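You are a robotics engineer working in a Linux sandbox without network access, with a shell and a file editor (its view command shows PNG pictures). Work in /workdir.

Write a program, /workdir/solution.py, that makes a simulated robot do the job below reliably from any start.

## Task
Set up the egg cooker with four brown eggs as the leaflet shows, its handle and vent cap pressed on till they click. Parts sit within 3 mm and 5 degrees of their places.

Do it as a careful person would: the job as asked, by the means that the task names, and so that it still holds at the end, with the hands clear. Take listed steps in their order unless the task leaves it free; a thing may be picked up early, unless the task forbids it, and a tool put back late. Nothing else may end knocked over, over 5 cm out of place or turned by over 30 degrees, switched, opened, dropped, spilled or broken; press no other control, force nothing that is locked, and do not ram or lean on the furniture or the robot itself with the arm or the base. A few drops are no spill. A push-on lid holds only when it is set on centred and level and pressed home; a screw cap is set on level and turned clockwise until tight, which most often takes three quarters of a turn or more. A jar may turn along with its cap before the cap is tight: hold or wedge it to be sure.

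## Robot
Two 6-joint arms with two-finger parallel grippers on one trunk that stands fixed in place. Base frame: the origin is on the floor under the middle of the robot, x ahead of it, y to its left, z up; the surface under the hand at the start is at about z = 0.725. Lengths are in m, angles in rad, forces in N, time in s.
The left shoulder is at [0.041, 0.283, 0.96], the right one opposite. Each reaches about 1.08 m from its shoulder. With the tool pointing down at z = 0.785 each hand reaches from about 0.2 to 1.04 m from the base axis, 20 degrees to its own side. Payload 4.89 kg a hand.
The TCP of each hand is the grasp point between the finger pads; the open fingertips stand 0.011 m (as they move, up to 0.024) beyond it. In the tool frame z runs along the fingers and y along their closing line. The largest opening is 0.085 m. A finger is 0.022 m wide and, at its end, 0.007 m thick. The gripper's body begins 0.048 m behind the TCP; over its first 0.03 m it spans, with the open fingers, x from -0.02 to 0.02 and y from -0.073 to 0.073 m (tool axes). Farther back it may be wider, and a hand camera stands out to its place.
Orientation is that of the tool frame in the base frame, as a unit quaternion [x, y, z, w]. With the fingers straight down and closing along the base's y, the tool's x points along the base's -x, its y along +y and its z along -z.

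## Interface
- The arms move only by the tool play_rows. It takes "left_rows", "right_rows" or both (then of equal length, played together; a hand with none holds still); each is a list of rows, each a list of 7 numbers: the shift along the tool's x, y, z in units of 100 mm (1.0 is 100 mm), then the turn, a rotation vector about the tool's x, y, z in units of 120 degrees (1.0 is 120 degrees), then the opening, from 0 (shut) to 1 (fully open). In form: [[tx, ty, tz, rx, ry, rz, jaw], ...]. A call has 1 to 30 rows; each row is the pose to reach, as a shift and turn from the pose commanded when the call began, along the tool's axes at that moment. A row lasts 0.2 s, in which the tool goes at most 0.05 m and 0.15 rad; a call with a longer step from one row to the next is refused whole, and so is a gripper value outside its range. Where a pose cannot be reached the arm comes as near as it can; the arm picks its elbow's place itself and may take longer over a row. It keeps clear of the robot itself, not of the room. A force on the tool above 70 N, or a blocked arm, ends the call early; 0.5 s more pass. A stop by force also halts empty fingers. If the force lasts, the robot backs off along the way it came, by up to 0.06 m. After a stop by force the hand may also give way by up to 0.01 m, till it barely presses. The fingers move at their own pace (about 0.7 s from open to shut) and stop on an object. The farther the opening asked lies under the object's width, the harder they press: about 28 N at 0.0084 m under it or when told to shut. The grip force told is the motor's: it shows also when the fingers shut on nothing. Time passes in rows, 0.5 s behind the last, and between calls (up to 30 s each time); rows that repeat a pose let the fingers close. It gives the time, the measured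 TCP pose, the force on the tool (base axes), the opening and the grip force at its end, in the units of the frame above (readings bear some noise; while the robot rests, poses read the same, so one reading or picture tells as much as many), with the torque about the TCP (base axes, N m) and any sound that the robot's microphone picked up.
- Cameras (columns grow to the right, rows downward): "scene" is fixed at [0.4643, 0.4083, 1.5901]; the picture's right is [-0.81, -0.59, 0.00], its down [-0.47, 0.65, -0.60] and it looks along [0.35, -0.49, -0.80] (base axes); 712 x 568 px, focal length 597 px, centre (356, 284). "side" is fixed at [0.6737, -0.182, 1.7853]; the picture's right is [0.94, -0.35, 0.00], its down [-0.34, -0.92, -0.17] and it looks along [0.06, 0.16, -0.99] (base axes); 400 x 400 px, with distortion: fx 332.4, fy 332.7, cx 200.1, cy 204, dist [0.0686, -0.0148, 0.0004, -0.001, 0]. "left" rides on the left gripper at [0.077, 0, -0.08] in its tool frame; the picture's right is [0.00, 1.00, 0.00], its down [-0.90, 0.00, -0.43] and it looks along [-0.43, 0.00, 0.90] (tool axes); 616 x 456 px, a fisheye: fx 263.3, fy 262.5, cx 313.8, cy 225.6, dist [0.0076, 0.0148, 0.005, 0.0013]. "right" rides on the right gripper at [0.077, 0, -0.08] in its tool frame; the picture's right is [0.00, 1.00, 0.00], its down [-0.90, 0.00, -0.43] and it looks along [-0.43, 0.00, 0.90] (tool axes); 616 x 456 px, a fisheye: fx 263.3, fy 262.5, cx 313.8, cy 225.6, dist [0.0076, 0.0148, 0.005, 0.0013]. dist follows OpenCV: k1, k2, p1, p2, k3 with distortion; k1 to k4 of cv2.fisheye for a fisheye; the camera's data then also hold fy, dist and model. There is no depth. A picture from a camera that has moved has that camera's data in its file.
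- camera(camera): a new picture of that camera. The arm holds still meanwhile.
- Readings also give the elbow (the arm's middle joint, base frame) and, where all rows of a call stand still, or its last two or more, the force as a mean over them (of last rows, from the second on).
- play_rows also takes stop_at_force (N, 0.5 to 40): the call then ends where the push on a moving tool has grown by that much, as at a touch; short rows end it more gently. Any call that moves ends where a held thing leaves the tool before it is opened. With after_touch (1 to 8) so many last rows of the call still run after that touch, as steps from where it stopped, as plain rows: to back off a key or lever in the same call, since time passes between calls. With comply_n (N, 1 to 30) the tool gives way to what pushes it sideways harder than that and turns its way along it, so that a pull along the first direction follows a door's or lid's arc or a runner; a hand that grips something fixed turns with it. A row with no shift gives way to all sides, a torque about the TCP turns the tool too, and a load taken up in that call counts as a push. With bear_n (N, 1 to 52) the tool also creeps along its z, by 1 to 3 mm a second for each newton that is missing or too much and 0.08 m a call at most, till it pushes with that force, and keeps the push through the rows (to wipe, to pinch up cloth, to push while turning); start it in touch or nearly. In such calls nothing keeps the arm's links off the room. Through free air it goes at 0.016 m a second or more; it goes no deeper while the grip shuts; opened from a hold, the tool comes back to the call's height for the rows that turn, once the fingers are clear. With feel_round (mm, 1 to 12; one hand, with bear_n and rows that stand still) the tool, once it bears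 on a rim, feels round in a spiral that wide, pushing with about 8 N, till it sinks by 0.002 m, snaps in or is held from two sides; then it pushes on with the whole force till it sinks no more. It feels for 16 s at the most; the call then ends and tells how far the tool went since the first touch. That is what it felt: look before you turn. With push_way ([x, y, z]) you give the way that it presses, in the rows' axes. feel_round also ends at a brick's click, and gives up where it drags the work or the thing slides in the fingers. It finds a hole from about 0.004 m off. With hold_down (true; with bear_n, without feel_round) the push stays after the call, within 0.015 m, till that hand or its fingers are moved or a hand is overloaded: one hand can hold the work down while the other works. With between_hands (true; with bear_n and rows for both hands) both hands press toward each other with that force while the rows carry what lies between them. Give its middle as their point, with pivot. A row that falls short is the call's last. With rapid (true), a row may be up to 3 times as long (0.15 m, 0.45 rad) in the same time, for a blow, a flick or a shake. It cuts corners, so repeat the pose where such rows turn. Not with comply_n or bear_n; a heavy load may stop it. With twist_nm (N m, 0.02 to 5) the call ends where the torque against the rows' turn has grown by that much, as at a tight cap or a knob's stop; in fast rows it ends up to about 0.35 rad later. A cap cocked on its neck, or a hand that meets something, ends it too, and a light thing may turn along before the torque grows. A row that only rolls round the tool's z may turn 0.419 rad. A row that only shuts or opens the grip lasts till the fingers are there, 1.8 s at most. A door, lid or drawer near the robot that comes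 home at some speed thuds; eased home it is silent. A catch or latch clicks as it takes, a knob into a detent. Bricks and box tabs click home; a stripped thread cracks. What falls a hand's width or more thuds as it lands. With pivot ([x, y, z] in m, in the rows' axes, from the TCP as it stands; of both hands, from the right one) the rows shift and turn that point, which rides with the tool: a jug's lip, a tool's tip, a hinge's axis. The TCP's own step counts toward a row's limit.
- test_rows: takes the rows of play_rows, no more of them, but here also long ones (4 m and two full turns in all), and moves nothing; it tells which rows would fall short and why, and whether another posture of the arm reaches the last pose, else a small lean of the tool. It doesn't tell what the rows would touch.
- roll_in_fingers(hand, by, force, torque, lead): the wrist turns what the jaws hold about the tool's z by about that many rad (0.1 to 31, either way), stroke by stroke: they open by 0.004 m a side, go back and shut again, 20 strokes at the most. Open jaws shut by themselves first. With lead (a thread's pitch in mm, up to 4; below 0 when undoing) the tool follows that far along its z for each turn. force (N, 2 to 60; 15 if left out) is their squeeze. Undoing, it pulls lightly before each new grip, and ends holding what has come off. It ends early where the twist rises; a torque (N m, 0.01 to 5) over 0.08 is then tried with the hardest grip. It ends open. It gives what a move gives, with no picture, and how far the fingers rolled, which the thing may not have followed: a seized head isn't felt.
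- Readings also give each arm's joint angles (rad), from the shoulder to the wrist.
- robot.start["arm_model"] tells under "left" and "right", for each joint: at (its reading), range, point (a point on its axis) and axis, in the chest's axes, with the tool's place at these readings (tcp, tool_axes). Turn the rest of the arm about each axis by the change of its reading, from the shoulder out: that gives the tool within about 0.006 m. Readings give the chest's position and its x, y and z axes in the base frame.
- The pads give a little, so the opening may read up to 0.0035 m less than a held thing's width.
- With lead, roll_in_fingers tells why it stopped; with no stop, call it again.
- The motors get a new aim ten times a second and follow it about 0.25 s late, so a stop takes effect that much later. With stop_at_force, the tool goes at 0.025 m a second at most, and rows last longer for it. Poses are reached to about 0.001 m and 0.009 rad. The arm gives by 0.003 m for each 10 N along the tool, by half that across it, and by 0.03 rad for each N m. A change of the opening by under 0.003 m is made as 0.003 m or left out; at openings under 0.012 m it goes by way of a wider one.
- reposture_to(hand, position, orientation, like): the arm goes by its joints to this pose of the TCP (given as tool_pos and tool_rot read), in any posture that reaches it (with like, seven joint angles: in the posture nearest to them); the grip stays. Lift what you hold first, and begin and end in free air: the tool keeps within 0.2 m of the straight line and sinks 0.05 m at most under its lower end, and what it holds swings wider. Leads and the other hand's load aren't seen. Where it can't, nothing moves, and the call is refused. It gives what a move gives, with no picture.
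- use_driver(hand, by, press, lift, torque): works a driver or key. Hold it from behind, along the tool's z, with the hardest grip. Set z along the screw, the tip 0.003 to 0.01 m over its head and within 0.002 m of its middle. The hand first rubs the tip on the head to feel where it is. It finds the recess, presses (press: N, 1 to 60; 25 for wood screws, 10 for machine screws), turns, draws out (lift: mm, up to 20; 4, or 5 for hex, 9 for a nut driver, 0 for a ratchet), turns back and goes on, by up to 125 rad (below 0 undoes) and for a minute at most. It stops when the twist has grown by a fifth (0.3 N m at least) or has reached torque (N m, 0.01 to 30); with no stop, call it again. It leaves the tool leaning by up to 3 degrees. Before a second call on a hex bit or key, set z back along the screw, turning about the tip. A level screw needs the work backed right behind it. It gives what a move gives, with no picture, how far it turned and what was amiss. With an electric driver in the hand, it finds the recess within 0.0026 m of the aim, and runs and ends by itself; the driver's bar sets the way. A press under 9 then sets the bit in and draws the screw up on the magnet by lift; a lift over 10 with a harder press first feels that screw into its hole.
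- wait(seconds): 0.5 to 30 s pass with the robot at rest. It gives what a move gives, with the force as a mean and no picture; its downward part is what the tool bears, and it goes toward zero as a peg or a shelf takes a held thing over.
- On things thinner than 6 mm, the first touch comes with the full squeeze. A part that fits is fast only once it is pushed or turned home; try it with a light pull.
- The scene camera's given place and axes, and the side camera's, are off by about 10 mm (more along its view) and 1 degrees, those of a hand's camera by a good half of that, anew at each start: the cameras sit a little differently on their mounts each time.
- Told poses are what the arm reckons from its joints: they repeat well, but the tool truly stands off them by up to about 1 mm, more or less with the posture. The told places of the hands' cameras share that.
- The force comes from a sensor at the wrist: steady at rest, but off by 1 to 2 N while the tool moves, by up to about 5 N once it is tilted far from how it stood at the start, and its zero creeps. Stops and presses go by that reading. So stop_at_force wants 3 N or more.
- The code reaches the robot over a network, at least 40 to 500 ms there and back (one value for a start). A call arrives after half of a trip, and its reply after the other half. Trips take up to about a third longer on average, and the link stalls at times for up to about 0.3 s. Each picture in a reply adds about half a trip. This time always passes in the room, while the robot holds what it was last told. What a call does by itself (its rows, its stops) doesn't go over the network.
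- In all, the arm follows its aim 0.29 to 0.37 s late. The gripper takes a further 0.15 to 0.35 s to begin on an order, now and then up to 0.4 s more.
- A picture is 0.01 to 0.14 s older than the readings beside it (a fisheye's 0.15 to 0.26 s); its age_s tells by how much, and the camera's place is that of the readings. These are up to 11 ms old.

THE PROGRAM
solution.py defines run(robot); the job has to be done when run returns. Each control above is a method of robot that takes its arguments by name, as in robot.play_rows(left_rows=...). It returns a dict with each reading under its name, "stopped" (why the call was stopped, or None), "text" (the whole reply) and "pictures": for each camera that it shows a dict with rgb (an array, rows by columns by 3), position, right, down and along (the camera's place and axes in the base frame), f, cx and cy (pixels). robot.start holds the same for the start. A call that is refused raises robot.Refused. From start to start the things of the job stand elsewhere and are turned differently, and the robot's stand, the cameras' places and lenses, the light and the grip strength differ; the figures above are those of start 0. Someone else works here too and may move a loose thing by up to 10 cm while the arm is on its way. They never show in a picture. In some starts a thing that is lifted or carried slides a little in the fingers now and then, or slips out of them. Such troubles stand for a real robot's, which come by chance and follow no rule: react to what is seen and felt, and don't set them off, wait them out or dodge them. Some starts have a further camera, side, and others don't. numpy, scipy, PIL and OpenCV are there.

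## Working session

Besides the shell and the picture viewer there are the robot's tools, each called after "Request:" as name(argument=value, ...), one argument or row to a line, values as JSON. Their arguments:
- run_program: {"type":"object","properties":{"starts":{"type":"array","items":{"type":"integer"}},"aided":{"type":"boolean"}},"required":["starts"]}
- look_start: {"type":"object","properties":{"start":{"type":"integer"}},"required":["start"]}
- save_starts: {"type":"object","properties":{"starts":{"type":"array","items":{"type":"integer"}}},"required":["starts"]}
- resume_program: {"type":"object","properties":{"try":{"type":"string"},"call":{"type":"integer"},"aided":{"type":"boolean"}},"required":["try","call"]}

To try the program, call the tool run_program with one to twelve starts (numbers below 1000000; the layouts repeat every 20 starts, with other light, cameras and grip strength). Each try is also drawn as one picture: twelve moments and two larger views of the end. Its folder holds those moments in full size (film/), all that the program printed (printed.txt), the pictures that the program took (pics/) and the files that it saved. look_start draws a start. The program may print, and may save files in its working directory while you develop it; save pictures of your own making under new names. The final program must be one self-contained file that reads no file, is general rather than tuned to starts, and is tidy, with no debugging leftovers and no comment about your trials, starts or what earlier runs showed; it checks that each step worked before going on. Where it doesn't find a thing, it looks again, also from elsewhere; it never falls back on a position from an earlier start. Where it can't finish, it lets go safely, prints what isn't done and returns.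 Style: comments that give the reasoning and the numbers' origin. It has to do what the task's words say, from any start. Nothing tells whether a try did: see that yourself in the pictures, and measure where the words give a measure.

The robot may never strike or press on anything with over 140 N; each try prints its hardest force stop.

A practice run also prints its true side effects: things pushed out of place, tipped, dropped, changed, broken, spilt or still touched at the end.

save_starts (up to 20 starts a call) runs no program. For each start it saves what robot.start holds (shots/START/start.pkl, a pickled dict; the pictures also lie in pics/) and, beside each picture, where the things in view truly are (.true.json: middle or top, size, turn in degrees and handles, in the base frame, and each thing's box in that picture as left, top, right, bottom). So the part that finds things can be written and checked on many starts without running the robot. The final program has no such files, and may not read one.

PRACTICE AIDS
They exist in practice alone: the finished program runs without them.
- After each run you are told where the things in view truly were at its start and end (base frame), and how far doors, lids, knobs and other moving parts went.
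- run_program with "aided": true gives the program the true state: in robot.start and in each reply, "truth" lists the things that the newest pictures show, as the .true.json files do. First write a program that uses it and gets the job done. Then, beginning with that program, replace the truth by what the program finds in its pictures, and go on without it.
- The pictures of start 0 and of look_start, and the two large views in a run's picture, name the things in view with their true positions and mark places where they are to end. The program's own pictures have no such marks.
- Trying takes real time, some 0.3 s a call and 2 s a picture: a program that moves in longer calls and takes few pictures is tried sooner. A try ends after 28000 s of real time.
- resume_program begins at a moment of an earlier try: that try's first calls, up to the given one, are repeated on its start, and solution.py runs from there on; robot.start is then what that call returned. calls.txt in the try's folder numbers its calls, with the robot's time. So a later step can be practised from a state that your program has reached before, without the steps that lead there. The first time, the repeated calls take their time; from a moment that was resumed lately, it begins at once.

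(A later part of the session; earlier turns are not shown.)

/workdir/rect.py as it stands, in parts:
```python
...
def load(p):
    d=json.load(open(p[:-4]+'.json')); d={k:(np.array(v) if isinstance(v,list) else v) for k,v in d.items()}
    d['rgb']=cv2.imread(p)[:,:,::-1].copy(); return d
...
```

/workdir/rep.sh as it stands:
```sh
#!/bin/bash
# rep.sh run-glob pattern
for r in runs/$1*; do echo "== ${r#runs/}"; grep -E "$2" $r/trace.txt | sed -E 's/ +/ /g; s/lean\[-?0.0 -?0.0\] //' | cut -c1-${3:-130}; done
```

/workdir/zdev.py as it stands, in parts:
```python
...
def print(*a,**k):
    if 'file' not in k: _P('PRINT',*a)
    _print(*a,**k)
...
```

```bash
cd /workdir; for s in 18 19; do echo == $s; awk '/STEP put_lid/{f=1} f' runs/012_start$s/trace.txt | grep -vE 'scan|look|  fit|dots' | sed -E 's/ +/ /g; s/lean\[-?0.0 -?0.0\] //' | cut -c1-230 | head -62; done
```

```text
== 18
 354.6 STEP put_lid (0,) call 221
 356.6 play r 5 [799.4 -219.8 955.3] e [-0.6 0.2 0.3] F [0.3 0.7 -0.1] gap 85.1 
 360.4 play r 7 [826.6 -351.1 899.7] e [0.1 -0.2 0.7] F [0.0 0.5 0.2] gap 70.4 
 362.8 play r 7 [826.5 -350.9 899.3] e [0.0 0.0 0.3] F [0.3 0.1 -0.1] gap 70.4 
 365.6 play r 9 [748.4 -80.9 899.1] e [-0.1 0.0 0.1] F [0.3 -0.1 -0.2] gap 70.4 
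 367.9 play r 7 [748.7 -80.5 899.2] e [0.2 0.4 0.2] F [0.5 0.3 0.1] gap 70.4 
 370.5 play r 7 [736.7 -94.7 898.9] e [0.2 0.2 -0.1] F [0.3 0.5 0.5] gap 70.4 
 372.8 play r 7 [736.7 -94.7 898.9] e [0.2 0.2 -0.1] F [0.1 0.5 0.1] gap 70.4 
 375.4 play r 4 [799.6 -29.9 955.0] e [-0.4 0.1 -0.0] F [0.0 0.2 -0.1] gap 85.1 
 378.9 play r 7 [750.4 -98.7 898.9] e [-0.0 0.0 -0.1] F [0.6 0.4 0.3] gap 70.4 
 381.2 play r 7 [750.4 -98.6 899.1] e [-0.0 0.1 0.1] F [0.2 0.4 0.6] gap 70.4 
 383.8 play r 7 [740.5 -80.7 899.3] e [0.1 0.0 0.3] F [0.5 0.0 0.1] gap 70.4 
 386.1 play r 7 [740.5 -80.7 899.3] e [0.1 0.0 0.3] F [0.6 -0.2 -0.1] gap 70.4 
 388.6 play r 7 [719.5 147.3 898.5] e [-0.2 0.1 -0.5] F [0.6 0.0 0.0] gap 70.4 
 390.9 play r 7 [719.6 147.6 898.9] e [-0.1 0.4 -0.1] F [0.1 0.0 0.3] gap 70.4 
 394.8 play r 14 [699.5 -350.0 954.9] e [-0.5 0.0 -0.1] F [0.3 0.4 0.4] gap 85.1 
 400.1 play r 16 [825.3 -349.5 899.2] e [0.2 0.2 0.2] F [0.1 0.4 0.4] gap 70.4 
 402.5 play r 7 [825.5 -349.7 898.7] e [0.4 -0.0 -0.3] F [0.0 0.5 -0.2] gap 70.4 
 404.5 play r 3 [825.9 -350.8 884.4] e [-0.6 -0.2 -0.5] F [-0.1 0.2 0.3] gap 50.6 {'stop_at_force': 5} 
 407.3 play r 9 [826.3 -350.9 848.6] e [-0.0 -0.5 -0.3] F [0.0 0.2 0.8] gap 50.6 {'stop_at_force': 4} 
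 409.8 play r 1 [826.2 -350.8 848.8] e [-0.1 -0.2 0.0] F [-0.2 0.4 1.2] gap 25.0 
 411.8 play r 6 [826.3 -350.4 868.6] e [0.0 0.2 -0.2] F [0.4 0.3 -1.7] gap 25.0 
 414.7 play r 11 [826.4 -350.5 980.6] e [0.1 0.1 -0.1] F [0.3 0.2 -1.3] gap 25.0 
 414.7 INJECT lid [-1.0 1.3 0.0] [1.7]
 417.8 play r 11 [746.2 -90.3 980.9] e [-0.2 0.6 0.3] F [0.3 0.0 -1.4] gap 25.0 
 417.8 HOLD lid [-0.6 0.2 115.7] lean[0.1 -0.1] yaw -180.0 | err[0.7 -0.3 0.2] ttilt 0 tyaw 8
 422.0 play r 9 [745.9 -90.6 909.6] e [-0.3 0.3 -0.1] F [-0.1 0.3 -0.7] gap 25.0 {'stop_at_force': 4} 
 422.0 HOLD lid [1.3 0.1 113.1] lean[0.1 -0.1] yaw -180.0 | err[-0.5 -0.7 2.5] ttilt 0 tyaw 8
 423.5 play r 2 [748.1 -90.2 904.4] e [-0.1 0.3 0.3] F [0.4 0.1 -0.5] gap 25.0 
 425.6 play r 9 [748.4 -90.6 896.7] e [0.2 -0.1 7.6] F [0.6 -0.3 0.5] gap 25.0 {'stop_at_force': 3.5} STOP 
 425.6 HOLD lid [1.3 0.1 113.1] lean[0.1 -0.1] yaw -180.0 | err[-1.0 -0.7 2.6] ttilt 0 tyaw 8
 425.6 DOWN lid True z [2.6] F [0.6 -0.3 0.5]
 427.3 play r 1 [748.4 -90.6 896.7] e [0.0 0.0 0.0] F [0.4 0.2 0.5] gap 36.8 
 428.8 play r 4 [748.0 -90.6 926.4] e [-0.4 -0.1 -0.3] F [0.2 -0.1 0.0] gap 36.8 
 430.6 play r 2 [747.1 -91.2 922.3] e [0.0 -0.5 -0.3] F [0.1 0.3 0.4] gap 0.0 
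 432.9 play r 10 [747.0 -90.9 911.0] e [-0.1 -0.2 5.4] F [-0.2 0.0 1.3] gap 0.0 {'stop_at_force': 3.5} STOP 
 434.1 play r 2 [746.8 -91.0 925.8] e [-0.2 -0.1 0.2] F [0.2 0.6 -0.1] gap 0.0 
 434.1 LID True
 434.1 STEP put_cap (0,) call 274
 435.8 play r 5 [800.4 -220.5 954.3] e [0.4 -0.5 -0.7] F [0.2 0.5 0.0] gap 85.1 
 439.0 play r 7 [681.0 -421.2 922.2] e [-0.6 0.3 -0.4] F [0.3 0.4 0.1] gap 70.4 
 444.2 play r 12 [681.4 -421.4 816.4] e [-0.2 0.1 -0.1] F [0.2 0.4 0.8] gap 70.4 {'stop_at_force': 5} 
 446.5 play r 7 [681.4 -421.5 816.0] e [-0.2 -0.0 -0.5] F [0.3 0.0 0.3] gap 70.4 {'stop_at_force': 5} 
 448.5 play r 3 [679.4 -421.8 802.3] e [0.0 -0.1 0.0] F [0.0 0.3 0.5] gap 50.6 {'stop_at_force': 5} 
 451.3 play r 9 [679.4 -421.7 766.0] e [-0.2 -0.0 -0.3] F [0.2 0.0 0.2] gap 50.6 {'stop_at_force': 4} 
 453.7 play r 1 [679.4 -421.7 766.0] e [-0.2 -0.0 -0.2] F [0.4 0.4 0.2] gap 31.7 
 455.6 play r 6 [679.6 -421.9 786.1] e [0.1 -0.2 -0.0] F [0.0 0.6 -0.4] gap 31.7 
 459.2 play r 14 [679.5 -421.7 931.3] e [-0.0 0.1 -0.5] F [0.5 0.0 -0.1] gap 31.7 
 459.2 INJECT cap [2.4 -1.4 0.0] [2.8]
 462.5 play r 13 [748.7 -92.0 930.5] e [-1.2 0.8 -0.8] F [0.0 0.0 0.1] gap 31.7 
 462.5 HOLD cap [0.1 0.1 33.1] yaw 179.9 | err[0.6 0.1 0.4] ttilt 2 tyaw 9
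 464.2 play r 2 [749.5 -93.5 926.4] e [-0.3 -0.3 0.3] F [-0.1 0.2 0.1] gap 31.7 {'stop_at_force': 4} 
 464.2 HOLD cap [0.1 0.1 33.0] yaw -179.9 | err[0.4 -0.4 0.4] ttilt 2 tyaw 9
 465.7 play r 2 [749.7 -93.3 922.7] e [-0.0 -0.2 -0.3] F [0.0 0.1 0.3] gap 31.7 
 467.2 play r 9 [749.6 -93.0 919.5] e [-0.1 0.1 12.5] F [0.2 0.7 0.3] gap 31.7 {'stop_at_force': 3.5} STOP 
 467.2 HOLD cap [-0.0 0.1 33.1] yaw -179.7 | err[0.6 -1.0 -0.6] ttilt 2 tyaw 9
 485.4 play r 5 [745.8 -95.2 914.1] e [-3.8 -2.2 -5.4] F [4.5 6.5 8.8] gap 31.7 {'bear_n': 8, 'feel_round': 5} 
 486.6 play r 2 [744.9 -95.7 915.6] e [-0.9 -0.5 1.5] F [1.9 4.2 3.8] gap 31.7 
 486.6 HOLD cap [-0.1 0.1 33.2] yaw -179.6 | err[0.1 -0.5 -0.6] ttilt 1 tyaw 9
 486.6 DOWN cap True z [3.4] F [1.9 4.2 3.8]
 488.6 play r 5 [746.2 -94.9 912.9] e [0.7 0.5 -1.7] F [5.2 7.9 12.5] gap 31.7 {'bear_n': 14} 
 489.8 play r 2 [744.5 -95.2 914.2] e [-1.7 -0.3 1.3] F [3.2 4.7 2.5] gap 31.7 ['heard: snap']
== 19
 431.7 STEP put_lid (0,) call 255
 434.1 play r 5 [800.1 -219.6 955.5] e [0.1 0.4 0.5] F [-0.5 -0.2 -0.1] gap 85.1 
 438.3 play r 7 [830.0 -314.5 898.4] e [-0.1 0.2 -0.6] F [-0.4 0.0 0.1] gap 70.4 
 440.9 play r 7 [830.0 -314.6 898.8] e [-0.1 0.1 -0.2] F [-0.6 0.2 -0.1] gap 70.4 
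 443.4 play r 3 [829.8 -314.8 885.3] e [-0.5 -0.3 -0.1] F [-0.6 -0.2 0.3] gap 50.4 {'stop_at_force': 5} 
 446.6 play r 9 [830.0 -314.6 849.7] e [-0.3 0.1 0.3] F [-0.8 -0.7 0.0] gap 50.4 {'stop_at_force': 4} 
 449.5 play r 1 [830.0 -314.5 849.8] e [-0.2 0.1 0.3] F [-0.5 0.1 0.2] gap 24.8 
 451.4 play r 5 [830.3 -314.6 869.1] e [0.1 -0.0 -0.5] F [-1.1 -0.7 -1.3] gap 24.8 
 454.6 play r 11 [830.5 -313.8 981.3] e [0.3 0.8 -0.1] F [-0.2 -0.5 -1.5] gap 24.8 
 454.6 INJECT lid [1.4 -0.4 0.0] [1.5]
 457.3 play r 9 [746.9 -93.1 980.2] e [-1.4 0.2 -1.1] F [-0.7 -0.9 -0.9] gap 24.8 
 457.3 HOLD lid [-0.9 -0.4 116.4] lean[0.1 0.2] yaw 179.8 | err[0.6 -0.3 -0.2] ttilt 0 tyaw 4
 461.8 play r 9 [747.5 -93.2 909.4] e [-0.1 0.2 -1.0] F [-0.2 -0.3 -1.0] gap 24.8 {'stop_at_force': 4} 
 461.8 HOLD lid [-0.9 -0.4 116.4] lean[0.1 0.2] yaw 179.8 | err[1.2 -0.4 0.0] ttilt 0 tyaw 4
 463.8 play r 2 [747.3 -93.5 907.0] e [-0.7 0.0 -0.4] F [-1.0 -0.4 -1.1] gap 24.8 
 466.0 play r 9 [748.6 -93.3 898.0] e [0.6 0.2 5.6] F [-0.9 -0.2 1.0] gap 24.8 {'stop_at_force': 3.5} STOP 
 466.0 HOLD lid [-0.9 -0.4 116.4] lean[0.1 0.2] yaw 179.8 | err[1.4 -0.3 0.6] ttilt 0 tyaw 3
 466.0 DOWN lid True z [0.6] F [-0.9 -0.2 1.0]
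 468.1 play r 1 [748.6 -93.4 898.0] e [0.0 -0.1 0.0] F [-0.9 -0.4 0.6] gap 37.3 
 469.8 play r 4 [748.2 -93.5 928.0] e [-0.4 -0.1 0.0] F [-0.8 -0.6 -0.1] gap 37.3 
 471.1 play r 2 [749.2 -93.6 922.5] e [-0.3 -0.2 -0.1] F [-0.7 -0.7 0.3] gap 0.0 
 473.8 play r 10 [749.2 -93.6 910.3] e [-0.3 -0.2 4.7] F [-0.9 -0.9 1.5] gap 0.0 {'stop_at_force': 3.5} STOP 
 475.2 play r 2 [749.0 -93.8 926.0] e [-0.2 -0.2 0.4] F [-0.7 -1.0 -0.6] gap 0.0 
 475.2 LID True
 475.2 STEP put_cap (0,) call 280
 477.1 play r 5 [799.9 -220.6 954.9] e [-0.1 -0.6 -0.1] F [-0.7 -0.1 0.0] gap 84.9 
 480.6 play r 7 [677.4 -371.5 922.9] e [-0.3 0.2 0.3] F [-1.0 -0.2 0.6] gap 69.9 
 486.1 play r 12 [677.7 -371.6 816.7] e [-0.0 0.1 0.2] F [-0.7 -0.3 0.7] gap 69.9 {'stop_at_force': 5} 
 488.8 play r 7 [677.5 -371.7 816.7] e [-0.2 -0.0 0.2] F [-1.3 0.1 0.5] gap 69.9 {'stop_at_force': 5} 
 491.1 play r 3 [677.6 -372.9 802.6] e [-0.3 -0.5 -0.1] F [-0.5 -0.4 0.6] gap 49.9 {'stop_at_force': 5} 
 494.2 play r 9 [677.9 -372.2 766.3] e [-0.2 0.4 -0.4] F [-0.6 -0.1 0.4] gap 49.9 {'stop_at_force': 4} 
 497.0 play r 1 [678.0 -372.1 766.5] e [-0.0 0.4 -0.0] F [-0.8 -0.4 0.2] gap 32.0 
 499.1 play r 6 [677.9 -372.3 786.5] e [-0.1 0.0 -0.0] F [-0.7 -0.8 -0.1] gap 32.0 
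 502.9 play r 14 [677.7 -372.2 932.2] e [-0.3 0.1 0.2] F [-0.5 -0.3 -0.2] gap 32.0 
 502.9 INJECT cap [0.1 2.8 0.0] [2.8]
 506.0 play r 11 [748.1 -91.1 932.9] e [0.0 -0.7 0.7] F [-1.0 -0.2 0.1] gap 32.0 
 506.0 HOLD cap [-0.3 -0.5 33.3] yaw 179.9 | err[0.4 -0.6 -0.4] ttilt 1 tyaw 3
 507.9 play r 2 [748.5 -90.2 926.6] e [0.6 -0.2 0.3] F [-1.0 -0.2 0.1] gap 32.0 {'stop_at_force': 4} 
 507.9 HOLD cap [-0.3 -0.5 33.3] yaw 179.7 | err[0.8 -0.7 0.3] ttilt 1 tyaw 3
 509.7 play r 2 [748.5 -90.1 923.5] e [0.6 -0.1 0.2] F [-0.5 -0.3 0.6] gap 32.0 
 511.5 play r 10 [748.3 -90.1 920.2] e [0.4 -0.1 12.9] F [-0.5 -0.7 0.9] gap 32.0 {'stop_at_force': 3.5} STOP 
 511.5 HOLD cap [-0.3 -0.5 33.3] yaw 179.4 | err[0.6 -0.6 -0.1] ttilt 1 tyaw 3
 516.3 play r 5 [748.1 -92.1 912.3] e [-0.2 -2.0 -7.9] F [-1.1 -0.3 1.3] gap 32.0 {'bear_n': 8, 'feel_round': 5} STOP ['heard: snap']
 517.6 play r 2 [747.9 -92.5 916.0] e [-0.2 -0.4 3.7] F [-0.8 0.0 -2.0] gap 32.0 
 517.6 HOLD cap [-0.4 -0.5 33.4] yaw 179.3 | err[1.3 -1.1 -0.4] ttilt 0 tyaw 3
 517.6 DOWN cap True z [3.6] F [-0.8 0.0 -2.0]
 520.0 play r 5 [748.2 -92.5 912.1] e [0.3 0.0 -3.9] F [-3.9 -1.1 13.9] gap 32.0 {'bear_n': 14} 
 521.3 play r 2 [748.2 -92.5 912.1] e [0.0 0.0 0.0] F [-0.7 0.2 0.4] gap 32.0 
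 523.2 play r 5 [748.2 -92.5 912.1] e [0.0 0.0 0.0] F [-5.0 -1.7 21.4] gap 32.0 {'bear_n': 22} 
 524.5 play r 2 [748.2 -92.5 912.1] e [0.0 0.0 0.0] F [-1.0 -0.2 2.8] gap 32.0 
 526.4 play r 5 [748.6 -92.4 909.0] e [0.4 0.1 -3.1] F [-4.0 -2.1 24.2] gap 32.0 {'bear_n': 30} 
 527.8 play r 2 [747.8 -92.4 910.5] e [-0.8 0.0 1.5] F [-0.3 -0.1 -0.9] gap 32.0 
 529.7 play r 5 [748.9 -92.4 904.1] e [0.6 0.0 -5.4] F [-3.4 -3.0 25.8] gap 31.5 {'bear_n': 36} 
 531.0 play r 2 [747.9 -92.3 907.7] e [-1.0 0.1 3.6] F [-0.4 0.1 -1.1] gap 31.5 
 531.0 PRINT vent cap onto the lid: the cap didn't click
 532.5 play r 3 [748.1 -92.2 925.9] e [0.2 0.1 -0.1] F [-0.2 -0.8 -1.6] gap 31.5 
 534.6 play r 11 [702.2 -273.9 926.7] e [24.4 97.7 0.8] F [0.3 0.9 1.1] gap 32.4 SLIP ['heard: pop']
 536.2 play r 1 [701.9 -274.2 926.6] e [-0.3 -0.3 -0.1] F [-0.5 -0.3 0.3] gap 42.8 
 536.2 STEP put_cap (1,) call 315
 537.9 play r 4 [678.4 -372.9 925.0] e [0.2 -0.3 0.0] F [-0.3 -0.1 0.1] gap 85.1 
 541.1 play r 6 [799.6 -219.7 954.8] e [-0.4 0.3 -0.2] F [-0.4 -0.5 0.6] gap 85.1 
 544.5 play r 7 [687.5 -363.1 922.6] e [0.2 -0.5 -0.0] F [-0.9 0.1 0.5] gap 70.4 
```

View /workdir/runs/012_start18/film.png

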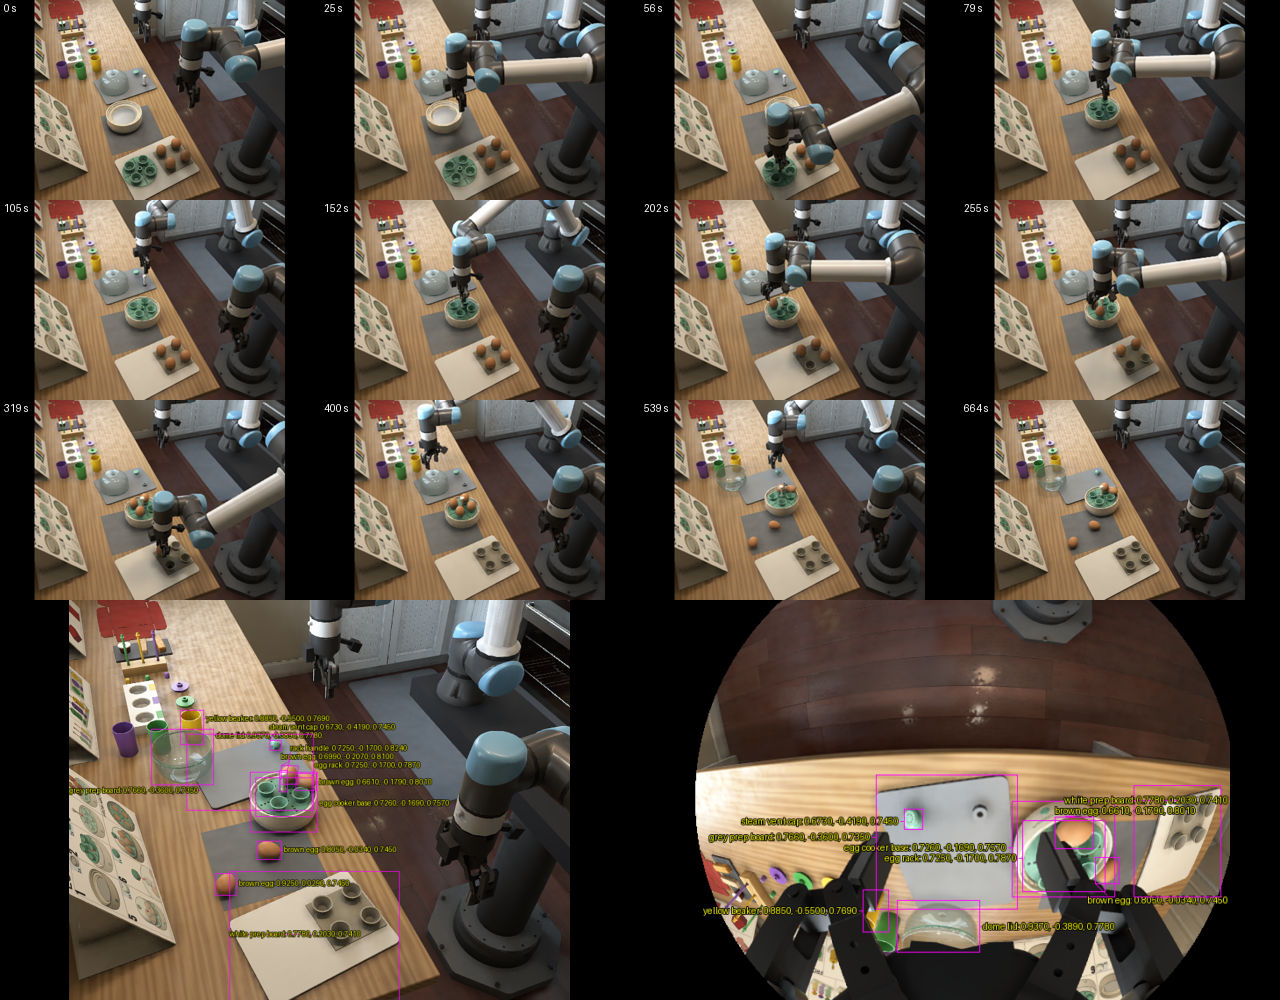

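```bash
cd /workdir; cat > yaws.py <<'E'
import pickle,sys,glob
for r in sorted(glob.glob('runs/'+sys.argv[1]+'*')):
    L=pickle.load(open(r+'/log.pkl','rb')); last=None; print('==',r)
    for i,e in enumerate(L):
        T={t['name']:t for t in (e['truth'] or [])}
        b=T.get('egg cooker base'); k=T.get('egg rack')
        if b and k:
            s=(b['yaw'],k['yaw'])
            if s!=last: print('  ',i,e['tag'],s,b['centre'][:2],k['centre'])
            last=s
E
python3 yaws.py 012_start0; python3 yaws.py 012_start4;  python3 yaws.py 012_start10; ./rep.sh 012 'INJECT|feel_round|snap|RACKERR|button|LID|PRINT' 170
```

```text
== runs/012_start0
   0 put_rack (-69.0, -86.0) [0.789, -0.052] [0.861, 0.201, 0.745]
   11 put_rack (-68.0, -86.0) [0.774, -0.051] [0.861, 0.201, 0.745]
   16 put_rack (-68.0, -68.0) [0.774, -0.051] [0.775, -0.053, 0.817]
   32 put_handle (-68.0, -64.0) [0.774, -0.051] [0.774, -0.052, 0.787]
   104 put_lid (-74.0, -70.0) [0.773, -0.053] [0.772, -0.053, 0.787]
   113 put_cap (-75.0, -70.0) [0.773, -0.053] [0.772, -0.053, 0.787]
== runs/012_start4
   0 put_rack (-98.0, -99.0) [0.808, -0.084] [0.876, 0.2, 0.745]
   13 put_rack (-99.0, -99.0) [0.753, -0.085] [0.876, 0.2, 0.745]
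   18 put_rack (-99.0, -98.0) [0.753, -0.085] [0.753, -0.085, 0.82]
   20 put_rack (-99.0, -99.0) [0.753, -0.085] [0.753, -0.085, 0.787]
   34 put_handle (-99.0, -95.0) [0.753, -0.084] [0.753, -0.082, 0.788]
   102 put_egg (-99.0, -96.0) [0.753, -0.084] [0.753, -0.083, 0.787]
   111 put_egg (-99.0, -95.0) [0.753, -0.084] [0.752, -0.083, 0.787]
   126 put_lid (-102.0, -99.0) [0.755, -0.086] [0.755, -0.085, 0.787]
== runs/012_start10
   0 put_rack (-68.0, -83.0) [0.776, -0.037] [0.876, 0.234, 0.745]
   12 put_rack (-68.0, -68.0) [0.776, -0.037] [0.776, -0.037, 0.819]
   86 put_lid (-70.0, -69.0) [0.777, -0.038] [0.775, -0.038, 0.787]
== 012_start0
 50.7 button 23.2 | err[-0.8 -1.6 0.0] ttilt 0 tyaw 22
 52.4 button 21.3 | err[0.2 -1.5 0.0] ttilt 0 tyaw 22
 80.9 RACKERR [0.2 0.3 0.3 0.0]
 117.1 INJECT handle [-2.2 0.1 0.0] [2.2]
 142.7 play r 5 [769.2 -55.6 861.8] e [-4.0 -4.0 -9.7] F [2.7 2.3 6.8] gap 18.9 {'bear_n': 8, 'feel_round': 5} 
 152.3 play r 5 [772.1 -53.1 860.2] e [1.3 0.5 -1.5] F [0.4 -0.1 21.9] gap 18.9 {'bear_n': 22} ['heard: snap']
 405.6 INJECT lid [-3.2 -0.4 0.0] [3.2]
 433.8 play r 5 [773.2 -53.4 895.6] e [2.5 -0.3 -7.7] F [-0.6 0.6 1.7] gap 24.3 {'bear_n': 8, 'feel_round': 5} 
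 443.2 LID True
 466.7 INJECT cap [3.1 0.4 0.0] [3.1]
 493.1 play r 5 [779.4 -50.7 913.8] e [4.2 3.5 -3.2] F [-5.7 -1.0 8.7] gap 32.1 {'bear_n': 8, 'feel_round': 5} 
 496.1 play r 5 [779.6 -51.2 912.8] e [0.3 -0.4 -1.6] F [-6.4 -4.5 13.5] gap 31.5 {'bear_n': 14} ['heard: snap']
 500.4 PRINT The egg cooker is set up.
== 012_start1
 49.5 button 5.3 | err[0.5 -0.5 0.0] ttilt 0 tyaw 5
 51.2 button 5.1 | err[0.8 -0.4 0.0] ttilt 0 tyaw 5
 67.3 PRINT rack into the base: the rack slipped out of the fingers
 105.2 RACKERR [0.1 0.0 0.1 0.3]
 145.6 INJECT handle [-1.8 2.4 0.0] [3.0]
 161.8 play r 5 [785.5 -34.6 865.2] e [2.9 -0.8 -8.9] F [0.1 -0.1 1.8] gap 18.8 {'bear_n': 8, 'feel_round': 5} STOP 
 167.2 play r 5 [787.7 -35.9 863.8] e [0.6 0.1 -3.1] F [-4.4 -0.9 14.0] gap 18.8 {'bear_n': 14} ['heard: snap']
 407.7 PRINT lid onto the base: the lid slipped out of the fingers
 427.9 PRINT lid onto the base: the lid slipped out of the fingers
 452.6 INJECT lid [0.6 -2.5 0.0] [2.6]
 466.2 play r 5 [786.3 -37.5 896.5] e [-0.6 0.9 -5.1] F [-1.2 0.5 0.2] gap 24.4 {'bear_n': 8, 'feel_round': 5} STOP 
 498.1 play r 5 [787.8 -35.2 896.4] e [0.8 3.6 -5.5] F [-4.3 -4.9 8.9] gap 24.0 {'bear_n': 8, 'feel_round': 5} 
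 509.1 LID True
 535.1 INJECT cap [2.5 1.4 0.0] [2.9]
 553.6 play r 5 [789.4 -32.4 915.3] e [0.7 2.5 -4.2] F [-1.8 -2.0 0.6] gap 31.6 {'bear_n': 8, 'feel_round': 5} STOP ['heard: snap']
 581.9 play r 5 [785.0 -32.7 913.0] e [-3.5 2.2 -5.2] F [-2.2 -6.2 9.0] gap 31.6 {'bear_n': 8, 'feel_round': 5} 
 596.2 PRINT vent cap onto the lid: the cap didn't click
 649.7 PRINT Stopped: the cap can't be found standing anywhere. Not done: vent cap onto the lid
== 012_start10
 36.6 button 23.2 | err[0.4 0.4 0.0] ttilt 0 tyaw 22
 39.2 button 21.7 | err[0.4 0.4 0.0] ttilt 0 tyaw 22
 74.9 RACKERR [0.7 0.0 0.1 0.1]
 121.5 INJECT handle [-0.1 3.2 0.0] [3.2]
 139.4 play r 5 [778.3 -34.9 864.5] e [2.5 -2.3 -9.1] F [-0.2 0.4 1.8] gap 18.9 {'bear_n': 8, 'feel_round': 5} STOP 
 148.5 play r 5 [778.3 -37.7 863.0] e [0.3 0.0 -4.7] F [-2.1 -1.3 12.1] gap 18.9 {'bear_n': 14} ['heard: snap']
 417.6 INJECT lid [-2.8 -1.8 0.0] [3.3]
 448.0 play r 5 [775.4 -34.7 901.6] e [2.9 3.9 -2.0] F [-0.6 -4.9 7.2] gap 24.5 {'bear_n': 8, 'feel_round': 5} 
 495.3 LID True
 525.3 INJECT cap [2.8 1.5 0.0] [3.1]
 538.6 play r 5 [778.0 -37.0 912.3] e [-0.3 0.0 -1.8] F [-3.5 -2.3 12.5] gap 31.8 {'bear_n': 14} ['heard: snap']
 543.5 PRINT The egg cooker is set up.
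== 012_start16
 35.5 button -3.9 | err[0.0 -0.9 0.0] ttilt 0 tyaw -3
 67.5 RACKERR [0.2 0.2 0.3 0.1]
 112.3 INJECT handle [2.9 -2.5 0.0] [3.8]
 130.4 play r 5 [802.0 -14.8 864.7] e [-1.0 3.7 -9.1] F [-0.5 -0.6 1.8] gap 18.8 {'bear_n': 8, 'feel_round': 5} STOP 
 138.2 play r 5 [800.8 -15.5 863.4] e [0.5 0.0 -4.8] F [-2.5 -1.9 11.6] gap 18.8 {'bear_n': 14} ['heard: snap']
 389.2 INJECT lid [-2.0 2.9 0.0] [3.5]
 428.4 play r 5 [799.2 -12.6 897.9] e [-0.9 1.1 -3.8] F [-8.6 -5.7 9.5] gap 24.4 {'bear_n': 8, 'feel_round': 5} 
 451.9 PRINT lid onto the base: the lid doesn't go into its place
 487.2 INJECT lid [-1.3 2.7 0.0] [3.0]
 526.0 play r 5 [793.3 -13.9 896.6] e [-2.3 -1.7 -4.2] F [3.5 -3.3 7.8] gap 24.0 {'bear_n': 8, 'feel_round': 5} 
 536.9 LID True
 565.0 INJECT cap [-1.4 -2.4 0.0] [2.8]
 592.5 play r 5 [793.7 -21.3 914.6] e [1.1 -5.4 -4.3] F [1.9 4.9 8.3] gap 31.6 {'bear_n': 8, 'feel_round': 5} 
 606.5 play r 5 [793.5 -15.5 913.4] e [1.6 1.1 -6.7] F [-0.1 -0.1 2.6] gap 31.6 {'bear_n': 8, 'feel_round': 5} STOP 
 623.4 play r 5 [795.5 -15.1 912.6] e [3.0 0.6 -4.5] F [-2.6 -0.3 1.5] gap 31.6 {'bear_n': 8, 'feel_round': 5} STOP ['heard: snap']
 656.3 PRINT vent cap onto the lid: the cap didn't click
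 788.8 PRINT Stopped: the cap can't be found standing anywhere. Not done: vent cap onto the lid
== 012_start18
 47.3 button 9.2 | err[-0.4 -1.3 0.0] ttilt 0 tyaw 9
 48.9 button 8.8 | err[-0.3 -1.1 0.0] ttilt 0 tyaw 9
 78.8 RACKERR [0.3 0.1 0.3 0.4]
 116.3 INJECT handle [-2.9 -1.4 0.0] [3.2]
 143.1 play r 5 [741.0 -90.9 862.8] e [-4.2 0.3 -11.2] F [1.8 -3.0 9.6] gap 18.9 {'bear_n': 8, 'feel_round': 5} 
 150.6 play r 5 [744.7 -91.6 862.1] e [0.8 0.3 -1.5] F [0.9 -0.3 12.8] gap 18.9 {'bear_n': 14} ['heard: snap']
 414.7 INJECT lid [-1.0 1.3 0.0] [1.7]
 434.1 LID True
 459.2 INJECT cap [2.4 -1.4 0.0] [2.8]
 485.4 play r 5 [745.8 -95.2 914.1] e [-3.8 -2.2 -5.4] F [4.5 6.5 8.8] gap 31.7 {'bear_n': 8, 'feel_round': 5} 
 489.8 play r 2 [744.5 -95.2 914.2] e [-1.7 -0.3 1.3] F [3.2 4.7 2.5] gap 31.7 ['heard: snap']
 498.5 PRINT vent cap onto the lid: the cap didn't click
 658.5 PRINT Stopped: the cap can't be found standing anywhere. Not done: vent cap onto the lid
== 012_start19
 50.8 PRINT rack into the base: the base doesn't come within reach
 106.3 button 27.7 | err[0.2 -0.1 0.0] ttilt 0 tyaw 26
 108.8 button 25.4 | err[0.7 -0.3 0.0] ttilt 0 tyaw 26
 142.2 RACKERR [0.3 0.3 0.1 0.1]
 183.9 INJECT handle [2.4 0.6 0.0] [2.4]
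 197.0 play r 5 [749.4 -92.3 865.2] e [0.1 0.5 -7.6] F [-0.4 -0.6 1.6] gap 18.9 {'bear_n': 8, 'feel_round': 5} STOP 
 204.7 play r 5 [747.8 -93.5 864.1] e [0.4 0.1 -4.6] F [-2.0 -1.0 13.7] gap 18.9 {'bear_n': 14} ['heard: snap']
 454.6 INJECT lid [1.4 -0.4 0.0] [1.5]
 475.2 LID True
 502.9 INJECT cap [0.1 2.8 0.0] [2.8]
 516.3 play r 5 [748.1 -92.1 912.3] e [-0.2 -2.0 -7.9] F [-1.1 -0.3 1.3] gap 32.0 {'bear_n': 8, 'feel_round': 5} STOP ['heard: snap']
 531.0 PRINT vent cap onto the lid: the cap didn't click
 550.6 PRINT vent cap onto the lid: the hand touched something on its way down
 571.0 PRINT vent cap onto the lid: the hand touched something on its way down
 589.7 PRINT vent cap onto the lid: the hand touched something on its way down
 610.0 PRINT vent cap onto the lid: the hand touched something on its way down
 628.4 PRINT vent cap onto the lid: the hand touched something on its way down
 631.7 PRINT Stopped: too many setbacks. Not done: vent cap onto the lid
== 012_start4
 55.5 button -9.4 | err[-0.8 -0.9 0.0] ttilt 0 tyaw -9
 57.1 button -8.9 | err[-0.8 -0.8 0.0] ttilt 0 tyaw -9
 87.7 RACKERR [0.3 0.1 0.1 0.2]
 124.8 INJECT handle [0.8 1.6 0.0] [1.8]
 151.4 play r 5 [752.7 -79.6 861.9] e [-0.7 4.6 -9.6] F [-1.5 -10.0 9.2] gap 18.9 {'bear_n': 8, 'feel_round': 5} 
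 159.0 play r 5 [753.8 -82.5 860.9] e [0.1 0.1 -1.5] F [-4.0 -4.7 13.7] gap 18.9 {'bear_n': 14} ['heard: snap']
 216.7 PRINT egg 1 into its cup: the egg doesn't stand upright in its cup
 251.1 PRINT egg 2 into its cup: the egg slipped out of the fingers
 288.3 PRINT egg 2 into its cup: the egg slipped out of the fingers
 447.1 PRINT egg 4 into its cup: the egg doesn't stand upright in its cup
 522.0 INJECT lid [-2.4 -3.0 0.0] [3.9]
 551.8 play r 5 [750.9 -86.8 896.7] e [-1.6 1.4 -5.0] F [6.2 2.1 6.5] gap 24.3 {'bear_n': 8, 'feel_round': 5} 
 561.9 LID True
 587.1 INJECT cap [-1.4 -2.9 0.0] [3.2]
 599.7 play r 5 [753.5 -88.4 914.0] e [0.1 2.2 -6.6] F [-0.1 -0.6 1.6] gap 31.7 {'bear_n': 8, 'feel_round': 5} STOP 
 603.0 play r 5 [753.5 -88.1 912.7] e [0.1 0.3 -2.1] F [-4.4 -1.3 12.8] gap 31.7 {'bear_n': 14} ['heard: snap']
 607.1 PRINT The egg cooker is set up.
== 012_start6
 45.5 button 6.9 | err[0.2 0.1 0.0] ttilt 0 tyaw 6
 47.0 button 6.5 | err[0.8 0.3 0.0] ttilt 0 tyaw 6
 76.2 RACKERR [0.5 0.0 0.3 0.1]
 113.4 INJECT handle [2.1 0.1 0.0] [2.1]
 140.3 play r 5 [768.5 -60.8 863.5] e [0.8 4.7 -9.1] F [-1.1 -3.4 6.9] gap 18.8 {'bear_n': 8, 'feel_round': 5} 
 147.6 play r 5 [768.9 -63.0 862.1] e [0.4 0.5 -1.6] F [-4.4 -1.0 13.5] gap 18.8 {'bear_n': 14} ['heard: snap']
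 371.5 PRINT lid onto the base: the lid slipped out of the fingers
 388.3 PRINT lid onto the base: the lid slipped out of the fingers
 411.0 INJECT lid [-2.3 0.5 0.0] [2.3]
 439.8 play r 5 [765.5 -63.5 896.6] e [1.8 1.1 -5.5] F [-2.5 0.6 7.7] gap 23.6 {'bear_n': 8, 'feel_round': 5} 
 449.7 LID True
 475.0 INJECT cap [-2.3 2.6 0.0] [3.5]
 476.8 PRINT vent cap onto the lid: the cap slipped out of the fingers
 503.1 INJECT cap [-2.3 2.6 0.0] [3.5]
 519.0 play r 5 [763.2 -62.6 913.3] e [2.0 -2.8 -8.0] F [0.1 0.0 1.6] gap 31.2 {'bear_n': 8, 'feel_round': 5} STOP ['heard: snap']
 540.3 PRINT vent cap onto the lid: the cap didn't click
 572.2 PRINT vent cap onto the lid: a finger touched something beside the cap
 599.9 INJECT cap [-1.6 -2.2 0.0] [2.7]
 638.9 PRINT vent cap onto the lid: the cap doesn't go into its place
 677.4 INJECT cap [-2.9 0.5 0.0] [2.9]
 713.1 PRINT vent cap onto the lid: the cap doesn't go into its place
 866.0 PRINT Stopped: the cap can't be found standing anywhere. Not done: vent cap onto the lid
```

```bash
cd /workdir; S='s/ +/ /g; s/lean\[-?0.0 -?0.0\] //'; echo 19; awk '$1>15 && $1<106' runs/012_start19/trace.txt | grep -vE 'look|dots' | sed -E "$S" | cut -c1-170 | head -60; echo 18;  awk '$1>354 && $1<404' runs/012_start18/trace.txt | grep -E 'scan|fit' | sed -E "$S" | cut -c1-170; ./rep.sh 012 'EGG' | tr '\n' ';' | sed -E 's/\| err\[[^]]*\]//g; s/tyaw -?[0-9]+//g; s/==/\n==/g; s/ +/ /g'
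```

```text
19
 16.1 play l 14 [865.9 227.0 833.0] e [0.8 -0.1 -0.0] F [0.0 -0.3 0.0] gap 85.1 {'stop_at_force': 5} 
 19.0 play l 8 [864.9 227.2 818.5] e [-0.2 0.1 0.5] F [-0.3 0.3 0.2] gap 85.1 {'stop_at_force': 5} 
 19.0 calib ('[3.8 3.2 -9.0]', '[864.4 231.6 733.0] yaw 5.6', '| err[0.4 0.6 -0.0] ttilt 0 tyaw 6')
 21.3 play l 3 [864.8 227.1 875.1] e [-0.3 -0.1 0.5] F [-0.3 -0.2 -0.7] gap 85.1 
 23.1 play l 4 [799.7 220.5 954.9] e [-0.3 0.5 -0.1] F [-0.1 -0.1 -0.1] gap 85.1 
 23.1 scan base 5 [841 245]0.19 [849 265]0.17
 27.0 play l 6 [799.8 29.9 954.8] e [-0.2 -0.1 -0.2] F [0.3 0.2 -0.5] gap 85.1 
 27.0 scan base 6 [819 -57]0.62 [839 -69]0.23
 30.5 play l 4 [796.8 -42.3 884.8] e [0.1 0.6 -0.2] F [0.2 0.1 -0.1] gap 85.1 
 30.5 scan base 7 [818 -55]0.68 [822 -21]0.17 [822 -93]0.17
 30.5 fit base [7] sup 0.87 seen 0.96 [819.0 -56.4 724.8] yaw 0.0 | err[0.0 -0.4 -0.2] ttilt 0 tyaw 13
 35.4 play l 5 [784.8 -56.5 850.4] e [0.8 -0.1 0.4] F [0.3 0.1 0.4] gap 0.0 {'stop_at_force': 5} 
 35.4 fit base [8] sup 0.57 seen 0.67 [817.2 -56.2 725.0] yaw -0.0 | err[-1.8 -0.2 -0.0] ttilt 0 tyaw 13
 37.1 play l 2 [797.2 -42.6 885.0] e [0.3 -0.1 -0.0] F [0.0 -0.6 -0.3] gap 84.9 
 37.1 fit base [9] sup 0.86 seen 0.96 [819.0 -56.3 724.8] yaw 0.0 | err[0.0 -0.3 -0.2] ttilt 0 tyaw 13
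 40.2 play l 5 [784.5 -56.7 850.2] e [0.5 -0.4 0.2] F [0.3 0.3 0.1] gap 0.0 {'stop_at_force': 5} 
 40.2 fit base [10] sup 0.59 seen 0.66 [817.5 -56.2 725.0] yaw 0.0 | err[-1.5 -0.2 -0.0] ttilt 0 tyaw 13
 42.0 play l 2 [796.8 -42.5 884.8] e [-0.2 -0.1 -0.2] F [-0.2 -0.1 -0.2] gap 84.9 
 42.0 fit base [11] sup 0.87 seen 0.96 [819.3 -56.5 724.9] yaw 0.0 | err[0.3 -0.5 -0.1] ttilt 0 tyaw 13
 45.2 play l 5 [784.5 -56.5 849.6] e [0.2 -0.0 -0.4] F [0.2 0.0 0.2] gap 0.0 {'stop_at_force': 5} 
 45.2 fit base [12] sup 0.57 seen 0.66 [817.5 -56.2 725.0] yaw -0.0 | err[-1.5 -0.2 -0.0] ttilt 0 tyaw 13
 47.6 play l 2 [796.9 -42.2 885.0] e [-0.1 0.2 0.0] F [0.0 -0.4 0.0] gap 84.9 
 47.6 fit base [13] sup 0.88 seen 0.96 [819.0 -56.4 724.8] yaw 0.0 | err[0.0 -0.4 -0.2] ttilt 0 tyaw 13
 50.8 play l 5 [784.2 -56.2 850.2] e [0.2 0.2 0.2] F [0.2 0.0 0.2] gap 0.0 {'stop_at_force': 5} 
 50.8 fit base [14] sup 0.59 seen 0.66 [817.3 -55.9 725.0] yaw 0.0 | err[-1.7 0.1 -0.0] ttilt 0 tyaw 13
 50.8 PRINT rack into the base: the base doesn't come within reach
 52.6 play l 1 [784.3 -56.2 850.3] e [0.2 0.1 0.2] F [0.2 0.0 0.2] gap 9.9 
 54.1 play l 3 [784.3 -56.3 874.9] e [0.1 -0.0 0.3] F [0.1 -0.5 -0.5] gap 9.9 
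 54.1 STEP put_rack (1,) call 35
 56.8 play l 9 [863.9 231.9 924.9] e [-0.5 0.3 -0.1] F [-0.4 -0.7 0.2] gap 85.1 
 56.8 scan rack 15 [865 233]0.74 [863 305]0.19
 62.1 play l 9 [865.4 232.5 848.1] e [0.0 -0.0 0.1] F [0.0 0.1 0.3] gap 85.1 {'stop_at_force': 5} 
 64.1 play l 2 [865.6 232.4 874.3] e [0.2 -0.1 -0.3] F [0.1 -0.1 -0.4] gap 85.1 
 66.8 play l 9 [797.4 -42.6 885.9] e [0.5 -0.1 0.9] F [0.2 0.3 0.2] gap 85.1 
 66.8 fit base [17] sup 0.87 seen 0.97 [819.1 -56.5 724.8] yaw 0.0 | err[0.1 -0.5 -0.2] ttilt 0 tyaw 13
 70.0 play l 6 [785.4 -56.8 850.1] e [1.3 -0.3 0.1] F [0.1 0.4 0.4] gap 0.0 {'stop_at_force': 5} 
 70.0 fit base [18] sup 0.64 seen 0.66 [819.6 -56.4 725.0] yaw -0.0 | err[0.6 -0.4 -0.0] ttilt 0 tyaw 13
 73.6 play l 7 [784.0 -56.4 797.8] e [-0.1 0.1 0.8] F [0.6 -0.1 0.1] gap 0.0 {'stop_at_force': 5} 
 77.9 play l 17 [710.8 -56.8 799.0] e [2.2 -0.3 2.0] F [5.9 -1.0 3.8] gap 0.0 {'stop_at_force': 15} 
 79.2 play l 2 [723.4 -56.9 802.2] e [-2.4 -0.1 -1.8] F [-0.1 -0.5 -0.1] gap 0.0 
 80.7 play l 3 [723.6 -56.9 874.4] e [0.2 -0.0 -0.2] F [-0.1 0.0 -0.9] gap 0.0 
 82.2 play l 3 [770.2 -56.4 884.7] e [-0.2 0.1 -0.3] F [0.1 -0.4 -0.2] gap 85.1 
 82.2 fit base [19] sup 0.23 seen 1.00 [769.6 -57.4 725.0] yaw 0.0 | err[9.6 34.6 -0.0] ttilt 0 tyaw 26
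 84.2 play l 3 [770.1 -57.1 924.9] e [-0.3 -0.6 -0.1] F [0.4 0.2 -0.9] gap 85.1 
 84.2 scan base 20 [759 -93]0.73 [751 -131]0.16
 87.3 play l 3 [759.7 -93.1 885.3] e [0.2 -0.5 0.3] F [0.0 0.5 -0.3] gap 85.1 
 87.3 scan base 21 [761 -93]0.75 [793 -119]0.18 [751 -57]0.17
 87.3 fit base [21] sup 0.98 seen 1.00 [760.2 -92.4 724.8] yaw -0.0 | err[0.2 -0.4 -0.2] ttilt 0 tyaw 26
 91.1 play l 2 [725.3 -92.8 874.8] e [0.1 -0.4 0.2] F [0.3 -0.2 0.1] gap 0.0 
 93.3 play l 4 [725.0 -92.9 849.8] e [-0.2 -0.5 -0.2] F [0.3 -0.2 0.3] gap 0.0 {'stop_at_force': 5} 
 93.3 fit base [22] sup 0.66 seen 0.66 [758.1 -92.5 725.0] yaw -0.0 | err[-1.9 -0.5 -0.0] ttilt 0 tyaw 26
 96.9 play l 7 [725.5 -91.7 796.9] e [0.3 0.7 -0.1] F [0.2 0.0 0.6] gap 0.0 {'stop_at_force': 5} 
 99.8 play l 10 [685.3 -92.5 799.1] e [2.2 -0.1 2.1] F [6.3 -0.1 3.8] gap 0.0 {'stop_at_force': 15} 
 101.2 play l 2 [697.7 -92.1 801.9] e [-2.6 0.4 -2.2] F [0.1 -0.8 -0.4] gap 0.0 
 102.7 play l 3 [698.3 -92.5 875.3] e [0.6 -0.4 0.7] F [-0.3 -0.2 0.1] gap 0.0 
 104.2 play l 3 [744.5 -92.6 885.4] e [-0.2 -0.2 0.4] F [0.6 0.3 -0.1] gap 85.1 
 104.2 fit base [23] sup 1.00 seen 1.00 [747.7 -93.0 724.9] yaw 0.0 | err[0.7 -0.0 -0.1] ttilt 0 tyaw 26
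18
 354.6 fit base [79] sup 0.90 seen 1.00 [747.7 -92.3 724.9] yaw 0.0 | err[0.7 -1.3 -0.1] ttilt 0 tyaw 9
 356.6 scan lid 80 [826 -351]0.43 [748 -81]0.31 [736 -95]0.31 [764 -89]0.30 [744 -61]0.23
 362.8 scan lid 82 [824 -351]0.46
 362.8 fit lid [82] sup 0.54 seen 1.00 [824.9 -351.3 734.0] yaw -0.0 | err[-1.1 -1.3 1.0] ttilt 0 tyaw 8
 367.9 scan lid 84 [738 -87]0.33 [736 -67]0.17
 367.9 fit lid [84] sup 0.49 seen 1.00 [740.0 -87.5 729.8] yaw 0.0 | err[-86.0 262.5 -3.2] ttilt 0 tyaw 8
 367.9 fit lid [84] sup 0.41 seen 0.99 [736.3 -66.1 733.8] yaw -0.0 | err[-89.7 283.9 0.8] ttilt 0 tyaw 8
 372.8 scan lid 86 [738 -87]0.36 [744 -101]0.30
 372.8 fit lid [86] sup 0.50 seen 0.98 [740.7 -87.2 731.5] yaw -0.0 | err[-85.3 262.8 -1.5] ttilt 0 tyaw 8
 372.8 fit lid [86] sup 0.50 seen 0.98 [743.6 -100.5 732.2] yaw 0.0 | err[-82.4 249.5 -0.8] ttilt 0 tyaw 8
 375.4 scan lid 87 [750 -99]0.40 [740 -81]0.31 [724 151]0.30 [680 147]0.28 [730 101]0.24
 381.2 scan lid 89 [738 -87]0.36 [752 -91]0.34
 381.2 fit lid [89] sup 0.49 seen 0.99 [740.1 -87.1 734.5] yaw -0.0 | err[-85.9 262.9 1.5] ttilt 0 tyaw 8
 381.2 fit lid [89] sup 0.49 seen 0.98 [752.1 -89.8 730.5] yaw -0.0 | err[-73.9 260.2 -2.5] ttilt 0 tyaw 8
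 386.1 scan lid 91 [742 -87]0.33
 386.1 fit lid [91] sup 0.52 seen 0.97 [740.6 -88.4 738.6] yaw 0.0 | err[-85.4 261.6 5.6] ttilt 0 tyaw 8
 390.9 scan lid 93 [712 155]0.23 [738 165]0.04
 390.9 fit lid [93] sup 0.35 seen 0.99 [713.3 155.3 731.5] yaw -0.0 | err[-112.7 505.3 -1.5] ttilt 0 tyaw 8
 390.9 fit lid [93] sup 0.23 seen 0.94 [738.9 164.8 732.0] yaw 0.0 | err[-87.1 514.8 -1.0] ttilt 0 tyaw 8
 394.8 scan lid 94 [825 -350]0.46 [679 -422]0.22 [523 -340]0.19 [873 -530]0.19 [667 -352]0.18
 402.5 scan lid 96 [825 -352]0.48
 402.5 fit lid [96] sup 0.75 seen 1.00 [826.6 -350.5 732.7] yaw 0.0 | err[0.6 -0.5 -0.3] ttilt 0 tyaw 8
 402.5 fit lid [95, 96] sup 0.70 seen 0.99 [824.6 -351.9 733.9] lean[0.8 0.9] yaw -0.0 | err[-0.7 -1.1 0.9] ttilt 0 tyaw 8
 402.5 fit lid [95, 96] sup 0.69 seen 0.99 [826.5 -350.6 732.9] yaw -0.0 | err[0.5 -0.6 -0.1] ttilt 0 tyaw 8

== 012_start0; 208.4 EGG 0 tilt 1.1 ttilt 0 ; 252.4 EGG 1 tilt 3.2 ttilt 0 ; 297.1 EGG 2 tilt 1.3 ttilt 0 ; 342.4 EGG 3 tilt 1.5 ttilt 0 ;
== 012_start1; 229.4 EGG 0 tilt 1.1 ttilt 0 ; 279.7 EGG 1 tilt 1.5 ttilt 0 ; 331.0 EGG 2 tilt 1.0 ttilt 0 ; 380.5 EGG 3 tilt 1.2 ttilt 0 ;
== 012_start10; 216.6 EGG 0 tilt 1.3 ttilt 0 ; 272.9 EGG 1 tilt 0.8 ttilt 1 ; 329.0 EGG 2 tilt 0.1 ttilt 0 ; 385.8 EGG 3 tilt 0.4 ttilt 0 ;
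== 012_start16; 200.8 EGG 0 tilt 0.6 ttilt 0 ; 254.3 EGG 1 tilt 1.9 ttilt 0 ; 307.4 EGG 2 tilt 2.8 ttilt 0 ; 358.8 EGG 3 tilt 1.7 ttilt 1 ;
== 012_start18; 208.3 EGG 0 tilt 1.5 ttilt 0 ; 254.6 EGG 1 tilt 0.9 ttilt 1 ; 301.5 EGG 2 tilt 1.9 ttilt 0 ; 348.1 EGG 3 tilt 2.4 ttilt 0 ;
== 012_start19; 267.8 EGG 0 tilt 1.3 ttilt 0 ; 319.0 EGG 1 tilt 1.0 ttilt 0 ; 371.7 EGG 2 tilt 0.5 ttilt 0 ; 424.8 EGG 3 tilt 1.6 ttilt 1 ;
== 012_start4; 216.7 EGG 0 tilt 4.1 ttilt 1 ; 230.6 EGG 0 tilt 3.5 ttilt 1 ; 266.8 EGG 1 None ; 302.9 EGG 1 None ; 351.4 EGG 1 tilt 0.7 ttilt 0 ; 399.1 EGG 2 tilt 1.0 ttilt 0 ; 447.1 EGG 3 tilt 5.8 ttilt 5 ; 461.0 EGG 3 tilt 6.5 ttilt 5 ; 495.4 EGG 3 tilt 2.1 ttilt 2 ;
== 012_start6; 204.9 EGG 0 tilt 0.7 ttilt 0 ; 251.3 EGG 1 tilt 1.3 ttilt 1 ; 298.2 EGG 2 tilt 1.0 ttilt 0 ; 345.8 EGG 3 tilt 0.5 ttilt 0 ;
```

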